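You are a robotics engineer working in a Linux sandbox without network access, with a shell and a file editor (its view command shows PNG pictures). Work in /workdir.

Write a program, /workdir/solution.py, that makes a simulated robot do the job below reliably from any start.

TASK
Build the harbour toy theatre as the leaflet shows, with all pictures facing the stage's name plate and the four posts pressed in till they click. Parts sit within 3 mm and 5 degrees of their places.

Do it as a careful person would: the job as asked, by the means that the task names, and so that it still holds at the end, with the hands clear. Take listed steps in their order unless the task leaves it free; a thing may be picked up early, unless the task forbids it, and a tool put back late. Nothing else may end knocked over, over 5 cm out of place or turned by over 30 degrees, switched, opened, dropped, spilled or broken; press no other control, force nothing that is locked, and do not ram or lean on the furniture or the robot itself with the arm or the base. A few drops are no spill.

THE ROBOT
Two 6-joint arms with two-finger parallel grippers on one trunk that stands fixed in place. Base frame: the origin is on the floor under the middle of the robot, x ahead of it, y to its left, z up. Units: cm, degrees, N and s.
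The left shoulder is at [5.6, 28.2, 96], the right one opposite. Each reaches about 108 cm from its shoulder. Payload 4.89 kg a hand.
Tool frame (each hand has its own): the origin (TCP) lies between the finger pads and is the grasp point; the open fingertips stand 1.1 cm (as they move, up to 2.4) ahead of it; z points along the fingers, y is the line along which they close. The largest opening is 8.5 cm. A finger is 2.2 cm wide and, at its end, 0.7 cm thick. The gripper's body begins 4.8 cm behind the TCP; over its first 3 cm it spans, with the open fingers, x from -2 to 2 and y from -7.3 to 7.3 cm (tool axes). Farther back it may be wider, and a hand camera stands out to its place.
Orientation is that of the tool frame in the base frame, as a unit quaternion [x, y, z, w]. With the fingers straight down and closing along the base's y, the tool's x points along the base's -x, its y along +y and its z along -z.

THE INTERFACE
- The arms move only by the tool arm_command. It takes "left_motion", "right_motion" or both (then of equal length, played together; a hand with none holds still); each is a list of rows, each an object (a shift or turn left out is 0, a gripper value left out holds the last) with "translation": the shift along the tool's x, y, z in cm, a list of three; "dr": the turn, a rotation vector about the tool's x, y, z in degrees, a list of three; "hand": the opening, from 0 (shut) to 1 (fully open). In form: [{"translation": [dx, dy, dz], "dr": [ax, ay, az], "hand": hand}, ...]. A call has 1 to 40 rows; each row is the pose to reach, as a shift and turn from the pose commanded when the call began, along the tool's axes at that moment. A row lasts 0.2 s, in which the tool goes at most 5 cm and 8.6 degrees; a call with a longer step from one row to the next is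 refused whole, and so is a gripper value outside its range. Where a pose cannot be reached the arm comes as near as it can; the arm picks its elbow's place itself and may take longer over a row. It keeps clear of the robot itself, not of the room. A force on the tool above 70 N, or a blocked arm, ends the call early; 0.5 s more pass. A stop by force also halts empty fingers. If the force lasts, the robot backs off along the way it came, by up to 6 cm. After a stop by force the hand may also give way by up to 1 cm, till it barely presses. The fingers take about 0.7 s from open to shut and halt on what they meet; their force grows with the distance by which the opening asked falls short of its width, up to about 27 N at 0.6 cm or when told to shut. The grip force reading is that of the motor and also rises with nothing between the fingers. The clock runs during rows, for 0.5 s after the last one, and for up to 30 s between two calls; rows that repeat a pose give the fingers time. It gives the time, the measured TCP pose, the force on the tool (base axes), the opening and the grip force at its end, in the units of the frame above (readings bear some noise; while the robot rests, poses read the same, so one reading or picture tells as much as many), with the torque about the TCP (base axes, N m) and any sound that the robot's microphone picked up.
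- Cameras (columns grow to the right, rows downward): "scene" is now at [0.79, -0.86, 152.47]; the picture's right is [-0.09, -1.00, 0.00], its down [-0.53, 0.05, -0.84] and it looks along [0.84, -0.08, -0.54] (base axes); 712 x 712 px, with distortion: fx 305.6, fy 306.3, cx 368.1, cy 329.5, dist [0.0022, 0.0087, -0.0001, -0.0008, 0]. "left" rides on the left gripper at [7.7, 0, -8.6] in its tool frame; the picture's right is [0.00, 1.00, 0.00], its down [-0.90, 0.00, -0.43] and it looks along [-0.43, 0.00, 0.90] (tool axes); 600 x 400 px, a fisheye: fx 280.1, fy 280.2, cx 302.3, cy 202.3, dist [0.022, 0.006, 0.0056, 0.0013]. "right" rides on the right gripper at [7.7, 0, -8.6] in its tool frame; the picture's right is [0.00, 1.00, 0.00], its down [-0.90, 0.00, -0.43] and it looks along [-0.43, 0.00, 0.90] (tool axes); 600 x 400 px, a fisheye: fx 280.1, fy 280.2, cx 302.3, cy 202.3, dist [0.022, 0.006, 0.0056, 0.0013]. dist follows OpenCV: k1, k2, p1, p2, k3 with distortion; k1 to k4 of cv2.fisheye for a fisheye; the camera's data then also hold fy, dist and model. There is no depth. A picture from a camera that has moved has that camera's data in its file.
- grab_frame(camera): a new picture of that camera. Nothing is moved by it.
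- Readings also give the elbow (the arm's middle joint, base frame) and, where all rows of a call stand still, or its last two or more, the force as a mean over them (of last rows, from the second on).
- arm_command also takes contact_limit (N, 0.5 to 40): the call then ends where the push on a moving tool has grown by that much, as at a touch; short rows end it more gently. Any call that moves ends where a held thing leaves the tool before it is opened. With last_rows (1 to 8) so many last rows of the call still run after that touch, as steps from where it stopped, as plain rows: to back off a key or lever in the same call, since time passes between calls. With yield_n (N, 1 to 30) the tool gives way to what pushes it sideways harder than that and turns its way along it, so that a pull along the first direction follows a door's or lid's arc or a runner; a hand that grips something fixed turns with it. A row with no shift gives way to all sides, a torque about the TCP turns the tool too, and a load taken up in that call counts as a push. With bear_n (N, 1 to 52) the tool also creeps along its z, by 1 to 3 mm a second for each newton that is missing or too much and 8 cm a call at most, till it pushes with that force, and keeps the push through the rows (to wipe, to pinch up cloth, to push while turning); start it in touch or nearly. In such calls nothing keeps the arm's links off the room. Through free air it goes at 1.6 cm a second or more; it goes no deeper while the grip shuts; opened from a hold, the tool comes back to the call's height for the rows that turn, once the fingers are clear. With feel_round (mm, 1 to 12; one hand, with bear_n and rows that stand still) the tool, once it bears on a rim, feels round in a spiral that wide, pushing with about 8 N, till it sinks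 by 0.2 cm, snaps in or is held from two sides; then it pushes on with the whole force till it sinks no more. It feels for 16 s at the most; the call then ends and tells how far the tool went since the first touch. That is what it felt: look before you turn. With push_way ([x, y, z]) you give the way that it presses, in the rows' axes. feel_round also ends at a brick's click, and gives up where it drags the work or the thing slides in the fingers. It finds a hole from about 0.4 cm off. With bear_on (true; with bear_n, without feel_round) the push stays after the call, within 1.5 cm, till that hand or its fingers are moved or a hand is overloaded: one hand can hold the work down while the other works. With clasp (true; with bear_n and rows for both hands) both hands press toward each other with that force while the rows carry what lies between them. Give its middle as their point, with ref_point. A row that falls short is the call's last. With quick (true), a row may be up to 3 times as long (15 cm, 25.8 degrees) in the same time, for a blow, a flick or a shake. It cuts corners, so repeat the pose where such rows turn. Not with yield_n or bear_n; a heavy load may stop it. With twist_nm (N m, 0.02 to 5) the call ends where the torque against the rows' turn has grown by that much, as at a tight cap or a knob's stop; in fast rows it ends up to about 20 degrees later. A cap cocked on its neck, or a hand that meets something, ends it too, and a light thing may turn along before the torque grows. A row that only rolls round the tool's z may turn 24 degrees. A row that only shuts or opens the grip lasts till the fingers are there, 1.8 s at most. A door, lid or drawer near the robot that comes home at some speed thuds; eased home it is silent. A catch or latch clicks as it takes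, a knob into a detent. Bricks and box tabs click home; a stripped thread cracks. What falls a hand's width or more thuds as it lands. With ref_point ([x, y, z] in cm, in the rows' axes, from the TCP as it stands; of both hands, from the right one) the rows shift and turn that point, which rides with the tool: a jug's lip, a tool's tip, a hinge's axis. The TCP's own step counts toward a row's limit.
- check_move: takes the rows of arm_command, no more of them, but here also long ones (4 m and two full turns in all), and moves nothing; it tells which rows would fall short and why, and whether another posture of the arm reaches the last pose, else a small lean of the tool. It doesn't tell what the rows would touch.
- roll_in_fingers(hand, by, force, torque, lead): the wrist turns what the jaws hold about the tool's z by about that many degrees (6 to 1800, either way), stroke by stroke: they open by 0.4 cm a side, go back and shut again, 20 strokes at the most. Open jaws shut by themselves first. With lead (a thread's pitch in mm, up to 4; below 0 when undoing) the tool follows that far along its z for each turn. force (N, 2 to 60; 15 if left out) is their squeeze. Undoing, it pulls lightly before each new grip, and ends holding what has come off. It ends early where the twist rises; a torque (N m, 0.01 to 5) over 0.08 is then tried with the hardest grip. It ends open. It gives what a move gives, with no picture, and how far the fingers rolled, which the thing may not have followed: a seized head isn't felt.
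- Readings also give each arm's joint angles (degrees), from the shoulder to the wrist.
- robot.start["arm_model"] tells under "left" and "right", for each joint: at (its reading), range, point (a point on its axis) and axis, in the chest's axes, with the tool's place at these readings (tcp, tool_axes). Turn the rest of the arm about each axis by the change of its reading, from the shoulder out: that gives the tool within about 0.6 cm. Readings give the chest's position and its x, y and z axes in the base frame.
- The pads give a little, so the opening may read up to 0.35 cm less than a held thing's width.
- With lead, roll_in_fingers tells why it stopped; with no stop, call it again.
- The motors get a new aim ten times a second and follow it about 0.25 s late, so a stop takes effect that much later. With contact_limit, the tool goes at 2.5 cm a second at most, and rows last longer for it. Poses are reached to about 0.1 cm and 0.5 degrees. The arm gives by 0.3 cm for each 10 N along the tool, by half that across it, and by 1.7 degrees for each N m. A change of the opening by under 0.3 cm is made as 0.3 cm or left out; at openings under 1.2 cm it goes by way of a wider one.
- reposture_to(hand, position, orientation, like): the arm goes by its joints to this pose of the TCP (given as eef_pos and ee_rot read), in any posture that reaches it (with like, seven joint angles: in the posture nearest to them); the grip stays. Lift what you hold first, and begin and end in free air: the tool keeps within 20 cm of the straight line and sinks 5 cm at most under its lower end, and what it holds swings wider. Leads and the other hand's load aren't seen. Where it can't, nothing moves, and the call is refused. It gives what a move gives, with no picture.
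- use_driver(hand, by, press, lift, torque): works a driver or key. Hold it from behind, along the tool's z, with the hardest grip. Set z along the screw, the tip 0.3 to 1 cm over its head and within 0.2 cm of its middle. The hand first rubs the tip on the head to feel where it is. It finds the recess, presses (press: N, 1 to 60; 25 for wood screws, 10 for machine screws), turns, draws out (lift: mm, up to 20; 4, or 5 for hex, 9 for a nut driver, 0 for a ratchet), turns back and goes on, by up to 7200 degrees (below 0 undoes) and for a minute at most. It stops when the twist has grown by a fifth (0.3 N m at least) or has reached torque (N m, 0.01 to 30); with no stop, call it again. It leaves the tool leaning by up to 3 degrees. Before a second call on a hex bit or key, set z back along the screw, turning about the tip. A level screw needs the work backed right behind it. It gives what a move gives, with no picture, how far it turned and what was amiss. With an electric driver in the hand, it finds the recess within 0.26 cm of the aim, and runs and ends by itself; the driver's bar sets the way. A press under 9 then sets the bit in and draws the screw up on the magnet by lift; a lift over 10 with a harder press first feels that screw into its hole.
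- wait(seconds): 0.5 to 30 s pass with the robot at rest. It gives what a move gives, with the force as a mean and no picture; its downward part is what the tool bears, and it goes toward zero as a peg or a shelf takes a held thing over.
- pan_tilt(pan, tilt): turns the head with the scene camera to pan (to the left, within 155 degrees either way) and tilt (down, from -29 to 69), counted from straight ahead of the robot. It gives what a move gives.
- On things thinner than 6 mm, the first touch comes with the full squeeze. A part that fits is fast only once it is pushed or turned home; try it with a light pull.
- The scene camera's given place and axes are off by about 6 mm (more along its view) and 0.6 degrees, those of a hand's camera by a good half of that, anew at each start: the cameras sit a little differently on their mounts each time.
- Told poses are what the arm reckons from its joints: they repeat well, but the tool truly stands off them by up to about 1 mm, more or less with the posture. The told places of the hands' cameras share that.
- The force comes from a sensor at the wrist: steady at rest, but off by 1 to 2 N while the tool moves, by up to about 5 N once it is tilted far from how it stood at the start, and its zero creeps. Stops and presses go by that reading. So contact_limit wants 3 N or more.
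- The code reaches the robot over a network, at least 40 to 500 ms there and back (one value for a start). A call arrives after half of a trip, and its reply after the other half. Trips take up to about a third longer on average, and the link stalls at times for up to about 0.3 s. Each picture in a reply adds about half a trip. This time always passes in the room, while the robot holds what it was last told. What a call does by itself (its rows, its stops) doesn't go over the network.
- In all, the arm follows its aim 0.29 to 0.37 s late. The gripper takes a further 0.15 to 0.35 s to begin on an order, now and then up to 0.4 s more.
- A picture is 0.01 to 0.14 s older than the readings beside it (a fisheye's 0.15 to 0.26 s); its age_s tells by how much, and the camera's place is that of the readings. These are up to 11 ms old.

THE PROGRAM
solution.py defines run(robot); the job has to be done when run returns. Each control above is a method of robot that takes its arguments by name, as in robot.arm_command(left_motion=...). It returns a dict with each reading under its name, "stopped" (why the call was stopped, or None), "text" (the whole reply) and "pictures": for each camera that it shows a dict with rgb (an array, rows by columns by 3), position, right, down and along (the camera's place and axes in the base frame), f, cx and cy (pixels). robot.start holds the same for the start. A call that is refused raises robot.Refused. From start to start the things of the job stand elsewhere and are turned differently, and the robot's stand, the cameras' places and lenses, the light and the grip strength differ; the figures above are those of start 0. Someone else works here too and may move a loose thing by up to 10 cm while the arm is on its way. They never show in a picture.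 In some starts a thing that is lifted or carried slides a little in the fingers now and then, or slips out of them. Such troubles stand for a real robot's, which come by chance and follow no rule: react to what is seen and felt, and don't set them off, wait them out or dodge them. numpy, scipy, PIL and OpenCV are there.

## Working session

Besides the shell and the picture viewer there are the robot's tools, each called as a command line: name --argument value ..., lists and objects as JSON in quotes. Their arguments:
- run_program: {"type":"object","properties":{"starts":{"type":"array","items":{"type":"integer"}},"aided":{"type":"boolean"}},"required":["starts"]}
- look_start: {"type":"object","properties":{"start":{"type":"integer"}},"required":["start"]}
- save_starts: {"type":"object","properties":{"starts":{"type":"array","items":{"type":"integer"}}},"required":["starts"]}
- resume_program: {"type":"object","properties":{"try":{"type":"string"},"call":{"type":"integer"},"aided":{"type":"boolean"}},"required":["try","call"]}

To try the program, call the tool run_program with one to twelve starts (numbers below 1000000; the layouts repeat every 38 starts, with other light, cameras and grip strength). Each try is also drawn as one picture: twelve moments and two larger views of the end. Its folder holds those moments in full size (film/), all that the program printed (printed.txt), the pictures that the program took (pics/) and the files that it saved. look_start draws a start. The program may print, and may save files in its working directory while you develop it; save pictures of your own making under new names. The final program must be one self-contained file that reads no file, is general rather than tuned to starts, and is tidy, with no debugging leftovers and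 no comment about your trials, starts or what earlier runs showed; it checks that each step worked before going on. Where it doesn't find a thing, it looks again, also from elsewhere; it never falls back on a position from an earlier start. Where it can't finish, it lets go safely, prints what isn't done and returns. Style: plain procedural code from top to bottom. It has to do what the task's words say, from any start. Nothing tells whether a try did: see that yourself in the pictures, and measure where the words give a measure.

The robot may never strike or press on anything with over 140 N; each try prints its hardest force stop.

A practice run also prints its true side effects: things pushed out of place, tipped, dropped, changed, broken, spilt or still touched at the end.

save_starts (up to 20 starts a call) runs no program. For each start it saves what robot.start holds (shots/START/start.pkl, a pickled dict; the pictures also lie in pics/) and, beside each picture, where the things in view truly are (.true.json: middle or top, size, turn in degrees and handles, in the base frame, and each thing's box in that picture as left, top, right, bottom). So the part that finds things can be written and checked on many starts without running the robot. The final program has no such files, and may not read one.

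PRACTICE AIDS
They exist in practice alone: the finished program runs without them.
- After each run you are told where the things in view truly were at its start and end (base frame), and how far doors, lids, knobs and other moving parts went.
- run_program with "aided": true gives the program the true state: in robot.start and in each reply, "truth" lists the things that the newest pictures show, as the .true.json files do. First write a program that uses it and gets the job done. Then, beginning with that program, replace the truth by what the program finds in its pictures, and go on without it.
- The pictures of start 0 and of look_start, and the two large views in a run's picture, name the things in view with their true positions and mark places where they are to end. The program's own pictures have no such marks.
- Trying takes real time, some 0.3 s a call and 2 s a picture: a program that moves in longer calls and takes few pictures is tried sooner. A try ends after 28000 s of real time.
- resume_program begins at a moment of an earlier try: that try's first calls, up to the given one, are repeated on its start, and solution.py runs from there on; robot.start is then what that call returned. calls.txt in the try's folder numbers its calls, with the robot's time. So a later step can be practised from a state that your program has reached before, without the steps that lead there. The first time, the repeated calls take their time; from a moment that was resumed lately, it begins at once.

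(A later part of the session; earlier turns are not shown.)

View /workdir/runs/049_start129/film.png

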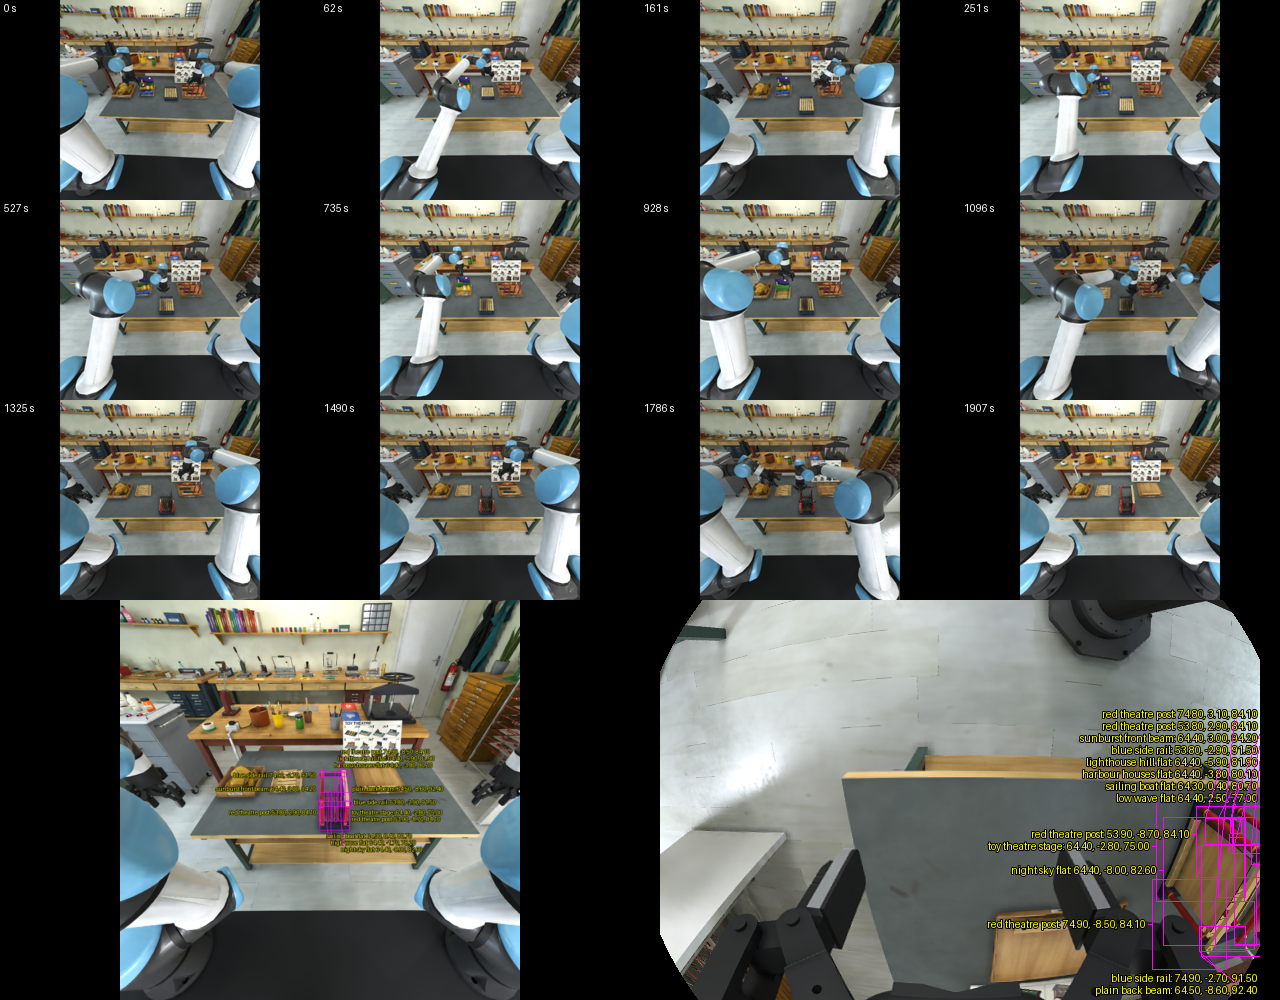

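```bash
cd /workdir && sed -n 200,620p solution.py
```

```text
    for slot in range(6):
        y = (slot - 2.5) * SLOT_PITCH
        faces += paint(rectangle(-8.6, 8.6, y - 0.22, y + 0.22), 0.002, DARK)
    for x, y in itertools.product((-HOLE_X, HOLE_X), (-HOLE_Y, HOLE_Y)):
        faces += paint(disc(x, y, 0.52), 0.002, (12, 14, 20))
    return faces


def holder_faces():
    faces = prism(rectangle(-9.7, 9.7, -10.2, 10.2), 0, 0.6, BACK, top=OAK)
    for left, right in ((-9.7, -8.7), (-6, 6), (8.7, 9.7)):
        faces += prism(rectangle(left, right, -10.2, 10.2), 0.6, 1.85, RIM, top=PINE)
    for y in 3.5 * (np.arange(6) - 2.5):
        faces += paint(rectangle(-6, 6, y - 0.22, y + 0.22), 1.851, (70, 45, 20))
    return faces


def tray_faces():
    faces = prism(rectangle(-14.7, 14.7, -13.6, 13.6), 0, 0.4, OAK)
    for side in (-1, 1):
        faces += prism(rectangle(side * 14.5 - 0.2, side * 14.5 + 0.2, -13.6, 13.6), 0.4, 1.6, OAK)
        faces += prism(rectangle(-14.7, 14.7, side * 13.4 - 0.2, side * 13.4 + 0.2), 0.4, 1.6, OAK)
    return faces + prism(rectangle(-11, 11, -11.4, -8.4), 0.4, 1.6, OAK, top=WOOD)


def post_faces():
    """A post with its origin at its lower tip."""
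    shoulder = PEG_LENGTH + POST_BODY
    faces = prism(disc(0, 0, 0.5), 0.1, PEG_LENGTH, WOOD) + prism(disc(0, 0, 0.33), shoulder, POST_LENGTH - 0.1, WOOD)
    faces += prism(disc(0, 0, 0.81), PEG_LENGTH, shoulder, RED)
    for low in (1.95, 15.0):
        faces += prism(disc(0, 0, 0.83), low, low + 0.45, GOLD)
    return faces


def bar_faces(length, hole, colour):
    """A rail or beam with its origin in the middle of its underside."""
    faces = prism(rectangle(-length / 2, length / 2, -1, 1), 0, BAR_HEIGHT, colour)
    for x in (-hole, hole):
        faces += prism(disc(x, 0, 0.41), -0.001, BAR_HEIGHT + 0.001, DARK)[-2:]
    return faces


def sunburst_faces():
    crest = [(8.25 * x, BAR_HEIGHT + 3.6 * y) for x, y, _ in map(level, np.linspace(0, 180, 17))]
    return bar_faces(25, HOLE_X, RED) + prism(crest, 0.45, 0.85, RIM, STANDING, (185, 95, 28), BACK)


def fingertips(width):
    """How far the fingertips stand ahead of the TCP at an opening."""
    return 2.45 - 1.35 * (width / 8.5) ** 2


def gripper_faces(width):
    """The gripper's outline with its camera, a little oversize."""
    tip, half = fingertips(width), width / 2
    faces = prism(rectangle(-1.7, 1.7, -4, 4), -7, -4.7, HIDDEN) + prism(rectangle(-3.9, 3.9, -4, 4), -16, -6.5, HIDDEN)
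    faces += prism(rectangle(6, 10, -2.2, 2.2), -12.5, -8.2, HIDDEN)
    links = [(half - 0.1, tip - 3.4), (1.0, -5.0), (7.3, -5.0), (half + 3.4, tip - 4.7), (half + 1.6, tip - 3.4)]
    for plane in (SIDEWAYS, pose(yaw=180) @ SIDEWAYS):
        faces += prism(rectangle(half, half + 0.9, tip - 3.8, tip + 0.15), -1.2, 1.2, HIDDEN, plane)
        faces += prism(links, -1.7, 1.7, HIDDEN, plane)
    return faces


# ---------------------------------------------------------------- vision

scene = []
lenses = {name: np.zeros(10) for name in ("scene", "left", "right")}


def add_thing(name, faces, where, on=None, **more):
    thing = {"name": name, **shape(faces), "pose": where, "on": on, **more}
    scene.append(thing)
    return thing


def load_of(thing):
    return [other for other in scene if other["on"] is thing]


def put(thing, where):
    """Notes a thing's new pose; what rides on it goes along."""
    for other in load_of(thing):
        put(other, where @ np.linalg.solve(thing["pose"], other["pose"]))
    thing["pose"] = where


def surface(thing):
    """Points all over a thing, in its own axes."""
    return np.r_[thing["points"], thing["skin"][:, :3]]


def middle_of(thing):
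    """The middle of a thing's surface, in its own axes."""
    return np.average(thing["skin"][:, :3], 0, np.linalg.norm(thing["skin"][:, 3:6], axis=1))


def heights(things):
    return np.concatenate([carried(thing["pose"], thing["points"])[:, 2] for thing in things])


def distance_moved(thing, first, second):
    """The longest way that a point of a thing goes between two poses."""
    return np.linalg.norm(carried(first, thing["points"]) - carried(second, thing["points"]), axis=1).max()


def make_view(name, picture, grippers):
    told = np.eye(4)
    told[:3, :3] = Rotation.from_matrix(np.array([picture[k] for k in ("right", "down", "along")]).T).as_matrix()
    told[:3, 3] = picture["position"]
    return {"name": name, "told": told, "drift": np.zeros(6), "picture": picture, "grippers": grippers,
            "image": picture["rgb"].astype(np.float32)}


def camera_of(view):
    """The camera's pose, focal lengths, centre and radial terms, with the calibration applied."""
    picture, lens = view["picture"], lenses[view["name"]]
    terms = np.array(picture["dist"], float)[:4 if picture["model"] == "fisheye" else 2]
    terms[0] += lens[9] / 100
    focal = np.array([picture["f"], picture["fy"]]) * (1 + lens[6] / 100)
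    centre = np.array([picture["cx"], picture["cy"]]) + lens[7:9]
    return view["told"] @ offsets(lens[:6] + view["drift"]), focal, centre, np.r_[terms[::-1], 1]


def project(view, points):
    frame, focal, centre, terms = camera_of(view)
    local = (points - frame[:3, 3]) @ frame[:3, :3]
    aside = np.hypot(local[..., 0], local[..., 1]) + 1e-9
    if view["picture"]["model"] == "fisheye":
        radius = np.arctan2(aside, local[..., 2])
    else:
        radius = aside / np.maximum(local[..., 2], aside / 10)
    return local[..., :2] * (radius * np.polyval(terms, radius ** 2) / aside)[..., None] * focal + centre


def rays(view, pixels):
    frame, focal, centre, terms = camera_of(view)
    plain = (pixels - centre) / focal
    radius = bent = np.linalg.norm(plain, axis=1)
    for _ in range(8):
        radius = bent / np.polyval(terms, radius ** 2)
    angle = radius if view["picture"]["model"] == "fisheye" else np.arctan(radius)
    return frame[:3, 3], np.c_[unit(plain) * np.sin(angle)[:, None], np.cos(angle)] @ frame[:3, :3].T


def in_picture(view, pixels, margin=6):
    size = np.array(view["image"].shape[1::-1])
    in_frame = ((pixels > margin) & (pixels < size - margin)).all(-1)
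    return in_frame & (np.linalg.norm(pixels - size / 2, axis=-1) < size[0] / 2 - margin)


def cast(view, pixels):
    """The distance and colour that the model of the scene shows at these pixels; upturned backs catch more light."""
    eye, directions = rays(view, pixels)
    distance = (eye[2] - TABLE_Z) / np.maximum(-directions[:, 2], 0.01)
    colours = np.tile(np.array(GREY, float), (len(pixels), 1))
    for thing in view.get("only", scene) + view["grippers"]:
        origin = (eye - thing["pose"][:3, 3]) @ thing["pose"][:3, :3]
        local = directions @ thing["pose"][:3, :3]
        box = np.array([thing["points"].min(0) - 0.3, thing["points"].max(0) + 0.3])
        bounds = (box - origin)[:, None] / (local + 1e-12)
        index = np.flatnonzero(bounds.min(0).max(1).clip(0) < bounds.max(0).min(1))
        local = local[index].T
        for basis, height, outline, colour in thing["faces"] if len(index) else ():
            start = basis @ origin
            if start[2] <= height:
                continue
            way = basis @ local
            length = (height - start[2]) / np.minimum(way[2], -1e-9)
            u, v = start[:2, None] + length * way[:2]
            (left, low), (right, high) = outline.min(0), outline.max(0)
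            near = np.flatnonzero((u > left) & (u < right) & (v > low) & (v < high) & (length < distance[index]))
            if len(near):
                hit = near[inside(outline, u[near], v[near])]
                light = 1 + 0.45 * max(thing["pose"][2, :3] @ basis[2], 0) * (colour == BACK)
                distance[index[hit]], colours[index[hit]] = length[hit], np.multiply(colour, light)
    return distance, colours


def edge_normals(view, points, spans):
    pixels = project(view, points)
    along = (project(view, points + 0.02 * spans) - pixels) / 0.02
    return pixels, unit(along[:, ::-1] * (-1, 1)), np.linalg.norm(along, axis=1)


def both_sides(view, pixels, normals, gap):
    distance, colours = cast(view, np.r_[pixels - gap * normals, pixels + gap * normals])
    return distance.reshape(2, -1), colours.reshape(2, -1, 3)


def relit(colours, seen):
    """The model's colours, each made as bright as the picture is where it should show."""
    lit = colours.copy()
    for colour in np.unique(colours[np.isfinite(colours[..., 0])], axis=0):
        same = (colours == colour).all(2)
        lit[same] *= np.median(seen[same].sum(1)) / colour.sum()
    return lit


def visible_edges(view, group):
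    """A group's edges that should show: points and spans in its first thing's axes, colour steps and weights."""
    points = np.concatenate([carried(thing["pose"], thing["points"]) for thing in group])
    spans = np.concatenate([thing["spans"] @ thing["pose"][:3, :3].T for thing in group])
    pixels, normals, lengths = edge_normals(view, points, spans)
    keep = np.flatnonzero(in_picture(view, pixels) & (lengths > 0.3))
    distance, colours = both_sides(view, pixels[keep], normals[keep], 0.05)
    unhidden = distance.min(0) > np.linalg.norm(points[keep] - camera_of(view)[0][:3, 3], axis=1) - 0.3
    keep = keep[unhidden & (np.abs(colours[1] - colours[0]).sum(1) > 1)]
    colours = both_sides(view, pixels[keep], normals[keep], 1.3)[1]
    if view.get("relit") and len(keep):
        colours = relit(colours, sample(view["image"], pixels[keep] + np.multiply.outer((-2, 2), normals[keep])))
    steps = colours[1] - colours[0]
    strong = np.linalg.norm(steps, axis=1) > 30
    keep, frame = keep[strong], group[0]["pose"]
    return (carried(np.linalg.inv(frame), points[keep]), spans[keep] @ frame[:3, :3], steps[strong],
            np.minimum(lengths[keep] / 4, 1))


def sample(image, pixels):
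    pixels = pixels.astype(np.float32)
    return cv2.remap(image, pixels[..., 0], pixels[..., 1], cv2.INTER_CUBIC, borderMode=cv2.BORDER_REPLICATE)


def match_edges(view, pixels, normals, steps, reach):
    """How far along its normal each expected colour step lies in the picture, and how clearly it shows (0 to 1)."""
    shifts = np.arange(-reach - 2, reach + 2.01, 0.5)
    lines = pixels[:, None] + shifts[:, None] * normals[:, None]
    profile = sum(sample(view["image"], lines + k * normals[:, None, ::-1] * (1, -1)) for k in (-1, 0, 1)) / 3
    change = profile[:, 2:] - profile[:, :-2]
    change = (change[:, :-2] + 2 * change[:, 1:-1] + change[:, 2:]) / 4
    slope = np.einsum("nsc,nc->ns", change, unit(steps))
    before, middle, after, shifts = slope[:, :-2], slope[:, 1:-1], slope[:, 2:], shifts[3:-3]
    clear = np.clip(middle / (0.25 * np.linalg.norm(steps, axis=1))[:, None], 0, 1.5)
    clear *= (middle >= before) & (middle > after)
    clear *= (middle / (np.linalg.norm(change[:, 1:-1], axis=2) + 1e-6)) ** 2
    best = np.arange(len(pixels)), (clear * np.exp(-(shifts / reach) ** 2)).argmax(1)
    fine = 0.25 * (before[best] - after[best]) / np.minimum(before[best] - 2 * middle[best] + after[best], -1e-6)
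    return shifts[best[1]] + fine.clip(-0.5, 0.5), np.clip(2 * clear[best] - 0.3, 0, 1)


def edge_equations(view, thing, edges, reach):
    """Misses in pixels, their weights, and their slopes by the thing's pose, the camera's pose and the lens."""
    (local, spans, steps, weights), frame = edges, thing["pose"]
    points = carried(frame, local)
    pixels, normals, _ = edge_normals(view, points, spans @ frame[:3, :3].T)
    misses, clear = match_edges(view, pixels, normals, steps, reach)
    slope = ((project(view, points + 1e-3 * np.eye(3)[:, None]) - pixels) * normals).sum(2).T / 1e-3

    def by_pose(matrix):
        return np.c_[slope @ matrix[:3, :3], np.radians(np.cross(points - matrix[:3, 3], slope)) @ matrix[:3, :3]]

    camera, focal, centre, _ = camera_of(view)
    outward = ((pixels - centre) * normals).sum(1) / 100
    by_lens = np.c_[outward, normals, outward * (((pixels - centre) / focal) ** 2).sum(1)]
    return misses, weights * clear, by_pose(frame), -by_pose(camera), by_lens


def align(views, groups, spreads, drifts=None, lens_spread=0.0, reaches=(6, 4, 2.5, 2)):
    """Moves each group till its edges lie on those in the views, and tells for each what share of them does.

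    The spreads say how far each group's pose, each view's pose and the first camera's calibration may be off.
    """
    spread = np.r_[np.ravel(spreads), np.ravel(drifts or [np.zeros(6)] * len(views)), lens_spread * np.ones(10)]
    total, first_view = np.zeros(len(spread)), 6 * len(groups)
    for turn, reach in enumerate(reaches):
        if turn % 2 == 0:
            edges = [[visible_edges(view, group) for group in groups] for view in views]
        blocks, found, expected = [(np.zeros((1, len(spread))), [0], [0])], np.zeros(len(groups)), np.zeros(len(groups))
        for (v, view), (g, group) in itertools.product(enumerate(views), enumerate(groups)):
            if len(edges[v][g][0]):
                misses, weights, by_thing, by_camera, by_lens = edge_equations(view, group[0], edges[v][g], reach)
                slopes = np.zeros((len(misses), len(spread)))
                slopes[:, 6 * g:][:, :6], slopes[:, first_view + 6 * v:][:, :6] = by_thing, by_camera
                slopes[:, -10:] = np.c_[by_camera, by_lens]
                blocks.append((slopes * spread, misses, weights))
                found[g] += weights[np.abs(misses) < 1.0].sum()
                expected[g] += edges[v][g][3].sum()
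        slopes, misses, weights = (np.concatenate(column) for column in zip(*blocks))
        step = np.zeros(len(spread))
        for tolerance in reach * np.geomspace(0.7, 0.25, 8):
            weighted = slopes.T * weights / (1 + ((misses - slopes @ step) / tolerance) ** 2)
            step = np.linalg.solve(weighted @ slopes + np.eye(len(spread)), weighted @ misses - total)
        total += step
        step = step * spread
        for g, group in enumerate(groups):
            put(group[0], group[0]["pose"] @ offsets(step[6 * g:][:6]))
        for v, view in enumerate(views):
            view["drift"] = view["drift"] + step[first_view + 6 * v:][:6]
        lenses[views[0]["name"]] += step[-10:]
    return found / (expected + 10)


def tones(colours):
    """Colours as brightness and two hues, on a scale on which exposure and colour cast only add a constant."""
    mix = np.array([[0.25, 0.25, 0.25], [0.8, -0.8, 0.0], [0.4, 0.4, -0.8]], np.float32)
    return np.log(np.maximum(colours, 0) + 20) @ mix.T


def colour_dots(view, group, gap):
    """Points on both sides of a group's edges, gap cm from them, in its first thing's axes, with their tones."""
    frame = group[0]["pose"]
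    local, spans, _, weights = visible_edges(view, group)
    chosen = np.flatnonzero(np.diff(np.floor(np.r_[0, np.cumsum(weights)] * 120 / max(weights.sum(), 1))))
    points = carried(frame, local[chosen])
    pixels, normals, _ = edge_normals(view, points, spans[chosen] @ frame[:3, :3].T)
    camera, focal = camera_of(view)[:2]
    away = np.linalg.norm(points - camera[:3, 3], axis=1)
    pixels = np.concatenate([pixels + (side * gap * focal[0] / away)[:, None] * normals for side in (-1, -0.4, 0.4, 1)])
    (eye, directions), (distance, colours), away = rays(view, pixels), cast(view, pixels), np.tile(away, 4)
    dots = eye + directions * np.where(np.abs(distance - away) < 4, distance, away)[:, None]
    known = np.isfinite(colours[:, 0])
    return carried(np.linalg.inv(frame), dots[known]), tones(colours[known])


def likeness(view, image, dots, expected, poses):
    """The correlation between the dots' tones and the picture's, for each of many poses."""
    scores = []
    for some in np.array_split(poses, len(poses) // 1000 + 1):
        pixels = project(view, dots @ some[:, :3, :3].transpose(0, 2, 1) + some[:, None, :3, 3])
        seen = sample(image, pixels)
        seen = (seen - seen.mean(1, keepdims=True)) * in_picture(view, pixels)[..., None]
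        scores.append(unit(seen.reshape(len(some), -1)) @ unit((expected - expected.mean(0)).ravel()))
    return np.concatenate(scores)


def search(views, group, span, step):
    """Puts a group where, within a span around its pose, it looks most like the views, and tells how alike they are."""
    start, span = group[0]["pose"], np.array(span, float)
    size = np.linalg.norm(group[0]["points"].std(0))
    steps = np.r_[[step] * 3, [np.degrees(step / size / 1.5)] * 3] * (span > 0)
    counts = np.ceil(span / np.maximum(steps, 1e-9)).astype(int)
    grid = np.array(list(itertools.product(*(range(-n, n + 1) for n in counts)))) * steps
    around = np.array(list(itertools.product(*((-1, 0, 1) if n else (0,) for n in counts))))
    templates = [(view, *colour_dots(view, group, max(1.2 * step, 0.5))) for view in views]
    templates = [template for template in templates if len(template[1]) > 20]
    if not templates:
        return 0.0
    for _ in range(4):
        scores = 0
        for view, dots, expected in templates:
            camera, focal = camera_of(view)[:2]
            blur = 0.3 * steps[:3].max() * focal[0] / np.linalg.norm(start[:3, 3] - camera[:3, 3])
            image = cv2.GaussianBlur(tones(view["image"]), (0, 0), max(blur, 0.6))
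            scores = scores + likeness(view, image, dots, expected, start @ offsets(grid)) / len(templates)
        best = grid[np.argsort(-scores)[:12]]
        steps = steps / 2
        grid = np.unique((best[:, None] + around * steps).reshape(-1, 6).round(6), axis=0)
    put(group[0], start @ offsets(best[0]))
    return scores.max()


def resemblance(views, group):
    return search(views, group, np.zeros(6), 0.4)


def without(view, part):
    """The view, to be compared with the scene as it would be without that part."""
    return {**view, "only": [thing for thing in scene if thing is not part]}


def edge_guesses(views, part, poses):
    """Three distinct ones of many poses in which a part's edges lie best on edges of any colour in the views."""
    scores, frame, guesses = np.zeros(len(poses)), part["pose"], []
    for view in views:
        local, spans, _, weights = visible_edges({**view, "only": [part], "grippers": []}, [part])
        if not len(local):
            continue
        normals = 1.5 * edge_normals(view, carried(frame, local), spans @ frame[:3, :3].T)[1]
        points = local @ poses[:, :3, :3].transpose(0, 2, 1) + poses[:, None, :3, 3]
        pixels, image = project(view, points), cv2.GaussianBlur(tones(view["image"]), (0, 0), 1.0)
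        across, along = (np.linalg.norm(sample(image, pixels + way) - sample(image, pixels - way), axis=2)
                         for way in (normals, normals[:, ::-1] * (1, -1)))
        cells, index = np.unique((pixels / 4).round() @ (4, 4j), return_inverse=True)
        behind = cast(without(view, part), np.c_[cells.real, cells.imag])[0][index].reshape(across.shape)
        in_sight = np.linalg.norm(points - camera_of(view)[0][:3, 3], axis=2) < behind + 0.3
        scores += ((np.tanh((across - along).clip(0) / 0.12) - 0.35) * in_sight * in_picture(view, pixels)) @ weights
    for where in poses[np.argsort(-scores)[:600]]:
        if len(guesses) < 3 and all(distance_moved(part, where, guess) > 0.8 for guess in guesses):
            guesses.append(where)
    return guesses


def presence(views, part):
    """How much more the views look like the scene with the part than like the scene without it (about 0 to 1)."""
    points = carried(part["pose"], surface(part))
    points, gains = points + np.random.default_rng(0).normal(0, 0.4, points.shape), []
    for view in views:
        pixels = project(view, points)
        colours = [sample(view["image"], pixels[None])[0], cast(view, pixels)[1], cast(without(view, part), pixels)[1]]
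        usable = in_picture(view, pixels) & np.isfinite(colours[2][:, 0])
        if usable.any():
            shades = tones(np.array(colours)[:, usable])
            seen, present, absent = (unit((shade - shade.mean(0)).ravel()) for shade in shades)
            gains.append(seen @ (present - absent) / (1.1 - max(seen @ absent, 0)))
    return sum(gains) / len(views)


def backdrop(view):
    """A half-size grid of pixels with the known scene's points, colours, distances (0 if hidden) and bare table."""
    pixels = np.indices(np.array(view["image"].shape[:2]) // 2)[::-1].transpose(1, 2, 0) * 2 + 0.5
    flat = pixels.reshape(-1, 2)
    (eye, directions), (distance, colours) = rays(view, flat), cast(view, flat)
    points = eye + distance[:, None] * directions
    table = (colours == GREY).all(1) & (np.abs(points[:, :2] - (75, 0)) < (25, 50)).all(1)
    layers = points, np.nan_to_num(colours), distance * (in_picture(view, flat) & np.isfinite(colours[:, 0])), table
    return pixels, *(layer.reshape(pixels.shape[:2] + layer.shape[1:]) for layer in layers)


def balanced(view, pixels, table):
    """A view's tones at these pixels, with the exposure and colour cast taken out that show on the table."""
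    image = sample(cv2.GaussianBlur(view["image"], (0, 0), 1.0), pixels)
    return tones(image * GREY / np.median(image[table], axis=0) if table.any() else image)


def colour_match(shades, colours):
    """How well the tones of each pixel suit a colour in some light (0 to 1)."""
    misfits = [(((shades - tones(colours * gain)) / (0.2, 0.1, 0.1)) ** 2).sum(2) for gain in np.geomspace(0.3, 3, 9)]
    return np.exp(-np.min(misfits, axis=0) / 4)
```

```bash
cd /workdir && cp solution.py /workdir/dev/solution_049.py && sed -n 620,1080p solution.py
```

```text
def changes(before, after, part):
    """Half-size maps of how likely each of a part's colours has come to a pixel, and of the known scene's distance."""
    pixels, points, _, distance, table = backdrop(after)
    formerly = {**after, "grippers": after["grippers"] + [{**part, "pose": part["origin"]}]}
    vacated = cast(formerly, pixels.reshape(-1, 2))[0].reshape(distance.shape) < distance
    old, new = balanced(before, project(before, points), table), balanced(after, pixels, table)
    around = np.ones((3, 3), np.uint8)
    least, most = (old + cv2.erode(old, around)) / 2, (old + cv2.dilate(old, around)) / 2
    change = (new - np.clip(new, least, most)) / (0.06, 0.03, 0.03)
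    change[..., 0] = np.maximum(change[..., 0], -change[..., 0] / 4)
    changed = 1 - np.exp(-(change ** 2).sum(2) / 2)
    bordering = cv2.dilate(np.uint8(vacated), around) > 0
    changed = np.select([vacated, bordering], [0.85 - 0.35 * changed, 0.3 + 0.3 * changed], changed)
    maps = [2 * changed - 1.6 + 0.6 * colour_match(new, colour) for colour in part["colours"]]
    return {"view": after, "maps": np.array(maps), "distance": distance}


def change_at(change, points):
    """Where points fall in the maps of a change, whether they are in sight, and the way to the camera."""
    column, row = (project(change["view"], points) / 2 + 0.25).astype(int).T
    cells = row.T.clip(0, change["distance"].shape[0] - 1), column.T.clip(0, change["distance"].shape[1] - 1)
    way = camera_of(change["view"])[0][:3, 3] - points
    away = np.linalg.norm(way, axis=-1)
    return cells, away < change["distance"][cells] + 0.5, way / away[..., None]


def overlap(pair, part, poses, every=1):
    """How well the part covers what has changed, for each of many poses."""
    areas = np.linalg.norm(part["skin"][:, 3:6], axis=1)
    skin = part["skin"][np.searchsorted(np.cumsum(areas), (np.arange(0, 300, every) + 0.5) * areas.sum() / 300)]
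    tint = (skin[:, None, 6:] == part["colours"]).all(2).argmax(1)
    turns = poses[:, :3, :3].transpose(0, 2, 1)
    points, normals = skin[:, :3] @ turns + poses[:, None, :3, 3], unit(skin[:, 3:6]) @ turns
    total = -0.5 * (TABLE_Z - 0.2 - points[..., 2].min(1)).clip(0)
    for change in pair:
        cells, in_sight, way = change_at(change, points)
        total = total + (change["maps"][(tint, *cells)] * in_sight * (normals * way).sum(2).clip(0)).mean(1)
    return total


def edge_maps(shades):
    """How clearly tones show an edge at each pixel (0 to 1), for each of eight ways in which the edge may run."""
    slopes = np.stack(np.gradient(shades, axis=(1, 0)), -1)
    along = np.array([np.linalg.norm(slopes @ level(22.5 * n)[:2], axis=2) for n in range(8)])
    return np.tanh((np.roll(along, 4, 0) - 1.5 * along).clip(0) / 0.04)


def unexplained(view, part):
    """Maps like those of a change, but against the known scene, and sharp and wide ones of the edges that it lacks."""
    pixels, _, colours, distance, table = backdrop(without(view, part))
    shades = balanced(view, pixels, table)
    explained = colour_match(shades, colours).clip(0.5)
    maps = np.array([colour_match(shades, colour) - explained for colour in part["colours"]])
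    edges = (edge_maps(shades) - 0.25) * (1 - 0.85 * edge_maps(tones(cv2.GaussianBlur(colours, (0, 0), 1.0))))
    sharp = np.array([cv2.GaussianBlur(layer, (0, 0), 0.7) for layer in edges])
    wide = np.array([cv2.GaussianBlur(cv2.dilate(layer, np.ones((3, 3), np.uint8)), (0, 0), 2.0) for layer in sharp])
    return {"view": view, "maps": maps, "sharp": sharp, "wide": wide, "distance": distance}


def outline_match(clues, part, poses, every=1):
    """How well a part's colours and the rims of its faces account for what is unexplained, for each of many poses."""
    rims = part["rims"][np.linspace(0, len(part["rims"]) - 1, 360 // every).astype(int)]
    points, spans, normals = (rims[:, n:n + 3] @ poses[:, :3, :3].transpose(0, 2, 1) for n in (0, 3, 6))
    points, total = points + poses[:, None, :3, 3], overlap(clues, part, poses, 2 * every)
    for clue in clues:
        cells, in_sight, way = change_at(clue, points)
        along = (project(clue["view"], points + spans) - project(clue["view"], points)) @ (1, 1j)
        layers = (np.angle(along, deg=True) / 22.5).round().astype(int) % 8
        weights = in_sight * ((normals * way).sum(2) > 0) * np.minimum(np.abs(along) / 5, 1)
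        total = total + (clue["sharp" if every == 1 else "wide"][(layers, *cells)] * weights).mean(1)
    return total


def best_poses(rate, evidence, part, poses):
    """Improves the best of many guesses of a part's pose by a rating, coarsely and then finely; the best is first."""
    random, middle = np.random.default_rng(0), pose(*-middle_of(part))
    spots = carried(middle, part["skin"][::len(part["skin"]) // 12, :3])

    def climb(poses, sizes):
        for size in sizes:
            steps = random.normal(size=(len(poses) * 40, 6)) * (random.random((len(poses) * 40, 6)) < 0.5)
            steps[::40] = 0
            tried = np.repeat(poses, 40, 0) @ offsets(steps * size * (1, 1, 1, 9, 9, 9))
            rated = rate(evidence, part, tried @ middle, 3 if size > 0.5 else 1).reshape(-1, 40)
            poses = tried[rated.argmax(1) + 40 * np.arange(len(poses))]
        return poses, rated.max(1)

    def distinct(poses, rated, count, gap):
        order, kept = np.argsort(-rated), []
        marks = (spots @ poses[:, :3, :3].transpose(0, 2, 1) + poses[:, None, :3, 3])[order]
        while len(kept) < count and len(order):
            kept.append(poses[order[0]])
            far = np.linalg.norm(marks - marks[0], axis=2).mean(1) > gap
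            order, marks = order[far], marks[far]
        return np.array(kept)

    rated = np.concatenate([rate(evidence, part, some, 3) for some in np.array_split(poses, 12)])
    poses = distinct(poses @ np.linalg.inv(middle), rated, 48, 3.0)
    poses = distinct(*climb(poses, np.geomspace(2.5, 0.55, 14)), 6, 3.0)
    poses, rated = climb((poses[:, None] @ TURNS).reshape(-1, 4, 4), np.geomspace(1.5, 0.1, 20))
    return distinct(poses, rated, 8, 0.8) @ middle


def likely_poses(pair, part, ruled_out=()):
    """Poses in which a part best covers what has changed, the best first, away from the places that are ruled out."""
    random = np.random.default_rng(0)
    anchors = np.c_[random.uniform((44, -55), (105, 45), (600000, 2)), TABLE_Z + 0.3 + 22 * random.random(600000) ** 3]
    support = 0
    for change in pair:
        cells, in_sight, _ = change_at(change, anchors)
        support = support + cv2.GaussianBlur(change["maps"].max(0), (0, 0), 0.8)[cells] * in_sight
    for spot in ruled_out:
        support = support - 2 * (np.linalg.norm((anchors - spot)[:, :2], axis=1) < 16)
    anchors = anchors[random.choice(np.argsort(-support)[:600], 24000)]
    poses = offsets(np.c_[anchors, np.zeros((len(anchors), 2)), random.uniform(0, 360, len(anchors))])
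    resting = Rotation.create_group("O")[random.integers(24, size=len(poses) // 2)]
    leaning = Rotation.random(len(poses) // 2, random)
    poses[:, :3, :3] = poses[:, :3, :3] @ np.r_[resting.as_matrix(), leaning.as_matrix()]
    poses[:, :3, 3] -= np.einsum("nij,nj->ni", poses[:, :3, :3], random.choice(part["skin"][:, :3], len(poses)))
    return best_poses(overlap, pair, part, poses)


def outlined_poses(clues, part, guesses):
    """Poses near the guesses, rolled over or not, in which a part's outline shows; this finds bare wood on wood."""
    random, middle = np.random.default_rng(0), pose(*middle_of(part))
    shaken = offsets(random.normal(size=(12000, 6)) * (2.5, 2.5, 2.5, 10, 10, 10))
    rolled = offsets(np.outer(random.uniform(-1, 1, len(shaken)) ** 3, (0, 0, 0, 180, 0, 0)))
    poses = random.choice(guesses, len(shaken)) @ middle @ shaken @ rolled @ np.linalg.inv(middle)
    return best_poses(outline_match, clues, part, poses)[:4]


# ---------------------------------------------------------------- motion

SIDES = {"left": 1, "right": -1}
OTHER = {"left": "right", "right": "left"}
CLEARANCE = 4.5
GIVE = 0.04

robot = None
readings, sounds = {}, []
hands = {side: {"pose": pose()} for side in SIDES}


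class Trouble(Exception):
    """A step did not work."""


def note(reply):
    readings.update(reply)
    sounds.extend(line for line in reply.get("text", "").splitlines() if line.startswith("heard"))
    for side in SIDES:
        tool = pose(*reply[side + "_eef_pos"])
        tool[:3, :3] = Rotation.from_quat(reply[side + "_ee_rot"]).as_matrix()
        put(hands[side], tool)
    return reply


def connect(the_robot):
    global robot
    robot = the_robot
    note(robot.start)


def tool_of(side):
    return hands[side]["pose"]


def look(name):
    grippers = [{**shape(gripper_faces(readings[side + "_width"]), 10), "pose": tool_of(side)} for side in SIDES]
    return make_view(name, robot.grab_frame(camera=name)["pictures"][name], grippers)


def fingers_down(point, yaw, lean=0.0):
    return pose(*point, yaw, 180 - lean)


def raised(where, height):
    return pose(z=height) @ where


def backed(tool, distance):
    return tool @ pose(z=-distance)


def at_height(where, z):
    return raised(where, z - where[2, 3])


def from_shoulder(side, point):
    return np.asarray(point) - (6.0, 42.0 * SIDES[side], 96.0)


def arm_bearing(side, tool):
    """The way that the arm's plane points; the wrist lies 24.2 behind the TCP and 13.4 beside that plane."""
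    wrist = from_shoulder(side, tool[:3, 3] - 24.2 * tool[:3, 2])
    return bearing(wrist) + SIDES[side] * np.degrees(np.arcsin(13.4 / max(np.hypot(*wrist[:2]), 13.4)))


def spare_reach(side, tool):
    """By how much the upper arm and forearm (81.7 together) are longer than this pose needs."""
    across = level(arm_bearing(side, tool) + 90)
    wrist = from_shoulder(side, tool[:3, 3] - 24.2 * tool[:3, 2])
    return 81.7 - np.linalg.norm(wrist + SIDES[side] * 13.4 * across - 10 * unit(np.cross(tool[:3, 2], across)))


def within_reach(side, tool, spare=1.0):
    """The pose, leaned outward about the TCP as far as the arm needs to get there."""
    axis = level(bearing(from_shoulder(side, tool[:3, 3])) - 90) @ tool[:3, :3]
    for lean in np.arange(0, 40, 0.5):
        leaned = tool @ offsets(np.r_[0, 0, 0, lean * axis])
        if spare_reach(side, leaned) > spare:
            return leaned
    raise Trouble(f"the {side} arm can't reach {tool[:3, 3].round()}")


def wrist_turn(side, tool):
    """How far the wrist is turned from the middle of its range at this pose."""
    return bearing(np.cross(level(arm_bearing(side, tool) + 90), tool[:3, 2]) @ tool[:3, :2])


def command(side, poses, opening=None, **options):
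    """One arm command through these poses of the tool."""
    steps = [between(tool_of(side), where) for where in poses]
    rows = [{"translation": step[:3].tolist(), "dr": step[3:].tolist()} for step in steps]
    if opening is not None:
        rows[0]["hand"] = opening / 8.5
    return note(robot.arm_command(**{side + "_motion": rows}, **options))


def glide(side, target, opening=None, pace=1.0, **options):
    """Eases the tool straight to a pose, turning it the way round that the wrist allows."""
    start = tool_of(side)
    shift = target[:3, 3] - start[:3, 3]
    tilt = Rotation.align_vectors(target[:3, 2] @ start[:3, :3], (0, 0, 1))[0].as_rotvec(degrees=True)
    first, last = (wrist_turn(side, where) + arm_bearing(side, where) for where in (start, target))
    turn = wrapped(between(start @ offsets(np.r_[0, 0, 0, tilt]), target)[5], first - last)

    def part_way(share):
        return pose(*share * shift) @ start @ offsets(np.r_[0, 0, 0, share * tilt]) @ pose(yaw=share * turn)

    count = int(max(np.linalg.norm(shift) / 3.0, np.hypot(turn, np.linalg.norm(tilt)) / 5.2) / pace) + 2
    if count > 32:
        glide(side, part_way(0.5), opening, pace, **options)
        return readings if readings["stopped"] else glide(side, target, opening, pace, **options)
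    shares = (1 - np.cos(np.linspace(0, np.pi, count + 1)[1:])) / 2
    return command(side, [part_way(share) for share in shares] + [target] * 2, opening, **options)


def move(side, target, opening=None, pace=1.0, **options):
    """Goes through free air, leaning the tool where the arm is too short, and checks that it got there."""
    target = within_reach(side, target, 0.3)
    glide(side, target, opening, pace, **options)
    if readings["stopped"] or np.linalg.norm(between(tool_of(side), target)[:3]) > 1.0:
        raise Trouble(f"the {side} arm fell short of {target[:3, 3].round()}: {readings['stopped']}")


def clear_z():
    """The height at which an empty hand passes over everything."""
    resting = [thing for thing in scene if not any(thing["on"] is hand for hand in hands.values())]
    return max(heights(resting).max() + 4, TABLE_Z + 23)


def travel(side, target, opening=None):
    """Goes up to a clear height, across, and down to a pose."""
    z = clear_z()
    if tool_of(side)[2, 3] < z - 0.5:
        move(side, at_height(tool_of(side), z))
    move(side, at_height(target, max(z, target[2, 3])), opening)
    if target[2, 3] < z - 0.5:
        move(side, target)


def set_opening(side, opening):
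    return command(side, [tool_of(side)] * 4, opening)


def park(side):
    rest = fingers_down((42, 56 * SIDES[side], TABLE_Z + 31), 0)
    if np.abs(between(tool_of(side), rest)).max() > 2:
        travel(side, rest, 8.5)


def aimed(point, yaw, distance, lean=0.0, roll=0.0, ahead=12.0):
    """The tool's pose from which its camera sees a point at that distance, that many degrees off the fingers' way."""
    tool = pose(yaw=yaw, roll=roll) @ pose(pitch=180 - lean)
    line = np.array([-np.sin(np.radians(ahead)), 0, np.cos(np.radians(ahead))])
    tool[:3, 3] = point - tool[:3, :3] @ (CAMERA_IN_TOOL + distance * line)
    return tool


# ---------------------------------------------------------------- finding things

ON_TABLE = (1.0, 1.0, 0.15, 0.15, 0.15, 3.0)
FALLEN = (1.0, 1.0, 1.0, 8.0, 8.0, 8.0)
OTHER_ARM = (0.15, 0.15, 0.15, 0.1, 0.1, 0.1)
LENS_SPREAD = np.array([0.35, 0.35, 0.35, 0.35, 0.35, 0.35, 0.6, 1.5, 1.5, 1.0])
CALIBRATION_WAYS = ((-85, 0, 0, 10), (-85, -20, 0, 25), (-60, 25, 0, 5), (0, 0, 30, 15), (0, 25, 0, 15),
                    (0, 0, -30, 15), (60, 25, 0, 5), (85, -20, 0, 25), (85, 0, 0, 10))

FLATS = {
    "low wave": wave_faces(wavy(3.85, 0.55, 1.45, 5.6), (22, 100, 90), (0.35, 1.15, 1.95), (60, 120, 108)),
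    "sailing boat": boat_faces(),
    "high wave": wave_faces(wavy(5.55, 0.6, 0.75, 7.0, 0.085), (25, 50, 125), (0.4, 1.2, 2.0, 2.8), (60, 80, 140)),
    "harbour houses": houses_faces(),
    "lighthouse hill": lighthouse_faces(),
    "night sky": flat_faces([(-8.5, 15.6), (8.5, 15.6)], (42, 33, 80), [(disc(4.25, 13.2, 1.3), (185, 165, 70))]),
}
PINCH_POINTS = {"low wave": (-4.2, 0, 2.6), "sailing boat": (-2.6, 0, 8.4), "high wave": (3.5, 0, 2.6),
                "harbour houses": (2.0, 0, 5.8), "lighthouse hill": (-5.7, 0, 11.3), "night sky": (0, 0, 11.2)}
PACKING = ["high wave", "low wave", "harbour houses", "sailing boat", "lighthouse hill", "night sky"]


def named(name):
    return next(thing for thing in scene if thing["name"] == name)


def with_load(thing):
    return [thing] + load_of(thing)


def usual_hand(part):
    return "left" if part["kind"] == "flat" else "right"


def nearer_hand(point):
    return "left" if point[1] > 0 else "right"


def upright(where, z):
    return pose(*where[:2, 3], z, bearing(where[:, 0]))


def refit(views, group, spread, span, step, drifts=None):
    """Fits a group from its known pose and from a search's best guess; keeps the better fit and rates it (0 to 1)."""
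    start, fits = group[0]["pose"], []
    for searching, reaches in ((False, (3, 2.5, 2)), (False, (6, 4, 2.5, 2)), (True, (6, 4, 2.5, 2))):
        copies = [dict(view) for view in views]
        put(group[0], start)
        if searching:
            search(copies, group, span, step)
        share = align(copies, [group], [spread], drifts, reaches=reaches)[0]
        fits.append(((share + resemblance(copies, group)) / 2 - 0.01 * len(fits), group[0]["pose"], copies))
    rating, best, copies = best_of(fits)
    put(group[0], best)
    views[:] = copies
    return rating


def add_part(name, kind, faces, where, on, pinch, width):
    """Enters a part; it is held from above, with the fingertips at the pinch point."""
    grip = raised(fingers_down(pinch, 0), fingertips(width))
    add_thing(name, faces, on["pose"] @ where, on, kind=kind, usual=grip, thickness=width, base=on, views=[])


def lay_out_kit():
    """Enters the kit's things in the scene, at first guesses of their places."""
    add_thing("stage", stage_faces(), pose(82, -2, TABLE_Z + STAGE_HEIGHT), z=TABLE_Z + STAGE_HEIGHT)
    holder = add_thing("holder", holder_faces(), pose(86, 25, TABLE_Z, -90), z=TABLE_Z)
    for slot, name in enumerate(PACKING):
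        add_part(name, "flat", FLATS[name], pose(0, 3.5 * (slot - 2.5), 0.6), holder, PINCH_POINTS[name], 0.4)
    tray = add_thing("tray", tray_faces(), pose(86, -33, TABLE_Z, -90), z=TABLE_Z)
    for n in range(4):
        add_part(f"post {n + 1}", "post", post_faces(), pose(6 * n - 9, -10, 0.4), tray, (0, 0, 11.9), 1.6)
    for n in range(2):
        where = pose(4 * n - 2, 5 * n - 4.6, 0.4)
        add_part(f"rail {n + 1}", "bar", bar_faces(15, HOLE_Y, NAVY), where, tray, (0, 0, 0), 2.0)
    add_part("plain beam", "bar", bar_faces(25, HOLE_X, WOOD), pose(0, 5.4, 0.4), tray, (0, 0, 0), 2.0)
    add_part("sunburst beam", "bar", sunburst_faces(), pose(0, 10.4, 0.4), tray, (0, -0.65, 1.3), 0.4)


def viewpoint(side, point, distance, yaw=0.0, lean=0.0, roll=0.0, ahead=12.0):
    """A clear pose within reach from which a hand's camera sees a point, leaning and standing off more if need be."""
    yaw, z = yaw + bearing(from_shoulder(side, point)), clear_z()
    for more, farther in itertools.product(range(0, 40, 2), range(20)):
        tool = aimed(point, yaw, distance + farther, lean + more, roll, ahead)
        if tool[2, 3] > z and spare_reach(side, tool) > 0.5:
            return tool
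    raise Trouble(f"the {side} hand can't look at {point.round()}")


def survey(thing):
    """Finds the stage, holder or tray on the table with the head's camera, trying it alone at several turns."""
    for side in SIDES:
        park(side)
    note(robot.pan_tilt(pan=0, tilt=42))
    view, start, fits = {**look("scene"), "only": with_load(thing)}, thing["pose"], []
    for yaw in (0, 45, 90, 135) if thing["name"] == "stage" else (-25, 0, 25):
        put(thing, start @ pose(yaw=yaw))
        search([view], view["only"], (26, 26, 0, 0, 0, 22), 2.0)
        fits.append((search([view], view["only"], (2, 2, 0, 0, 0, 8), 1.5), thing["pose"]))
    put(thing, best_of(fits)[1])


def sight(views, base, drifts=None):
    """Finds the stage, holder or tray anew, in case it or its load was moved; tells whether it showed well."""
    known = base["pose"]
    group = [thing for thing in with_load(base) if base["name"] != "stage" or thing.get("kind") != "flat"]
    for things, least in ((group, 0.4), ([base], 0.5)):
        put(base, upright(known, base["z"]))
        if refit(views, things, ON_TABLE, (12, 12, 0, 0, 0, 25), 1.2, drifts) > least:
            return True
    put(base, known)
    return False


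def overlook(side, base):
    """Looks down on the stage, holder or tray; where it doesn't show, from other places and after a new survey."""
    for number, (yaw, distance) in enumerate(((0, 32), (40, 40), (0, 36), (-40, 40))):
        if number == 2:
            survey(base)
        travel(side, viewpoint(side, base["pose"][:3, 3], distance, yaw, 8), 8.5)
        view = look(side)
        if sight([view], base):
            return view
    raise Trouble(f"the {base['name']} isn't to be found")


def spot_part(view, part):
    """Finds what a part stands in, and the part, in a view from above; tells whether they showed well."""
    if part["on"] is not None and not sight([view], part["on"]):
        return False
    known, relit_view = part["pose"], {**view, "relit": True}
    if part["on"] is None:
        seen = refit(part["views"] + [relit_view], [part], np.array(FALLEN) / 4, (1, 1, 1, 0, 0, 0), 0.5) > 0.4
        settle(part)
    elif part["kind"] == "bar":
        seen = refit([relit_view], [part], (1, 1, 0.05, 0.1, 0.1, 3), (10, 3.5, 0, 0, 0, 25), 0.7) > 0.42
    else:
        seen = True
        if part["kind"] == "post":
            align([view], [[part]], [(0.1, 0.05, 0.03, 0.7, 0.7, 0.2)], reaches=(4, 2.5, 2))
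    if not seen:
        put(part, known)
    return seen


def look_over(part):
    """Views of the whole way from a part's holder or tray to the stage, from a hand above it and from the head."""
    side = usual_hand(part)
    if "lookout" not in part:
        part["lookout"] = viewpoint(side, (part["base"]["pose"] + named("stage")["pose"])[:3, 3] / 2, 42, ahead=20)
    park(OTHER[side])
    travel(side, part["lookout"], 8.5)
    return [look(side), look("scene")]


def look_round(point):
    """Three close views of a point from different sides, with the nearer hand."""
    side = nearer_hand(point)
    park(OTHER[side])
    views = []
    for lean, roll in ((5, -25), (28, 0), (5, 25)):
        travel(side, viewpoint(side, point, 28, 0, lean, roll, 5), 8.5)
        views.append({**look(side), "relit": True})
    return views


def changes_since(part):
    """What has changed on the table, in both lookout views, since before the part was taken."""
    after = look_over(part)
```

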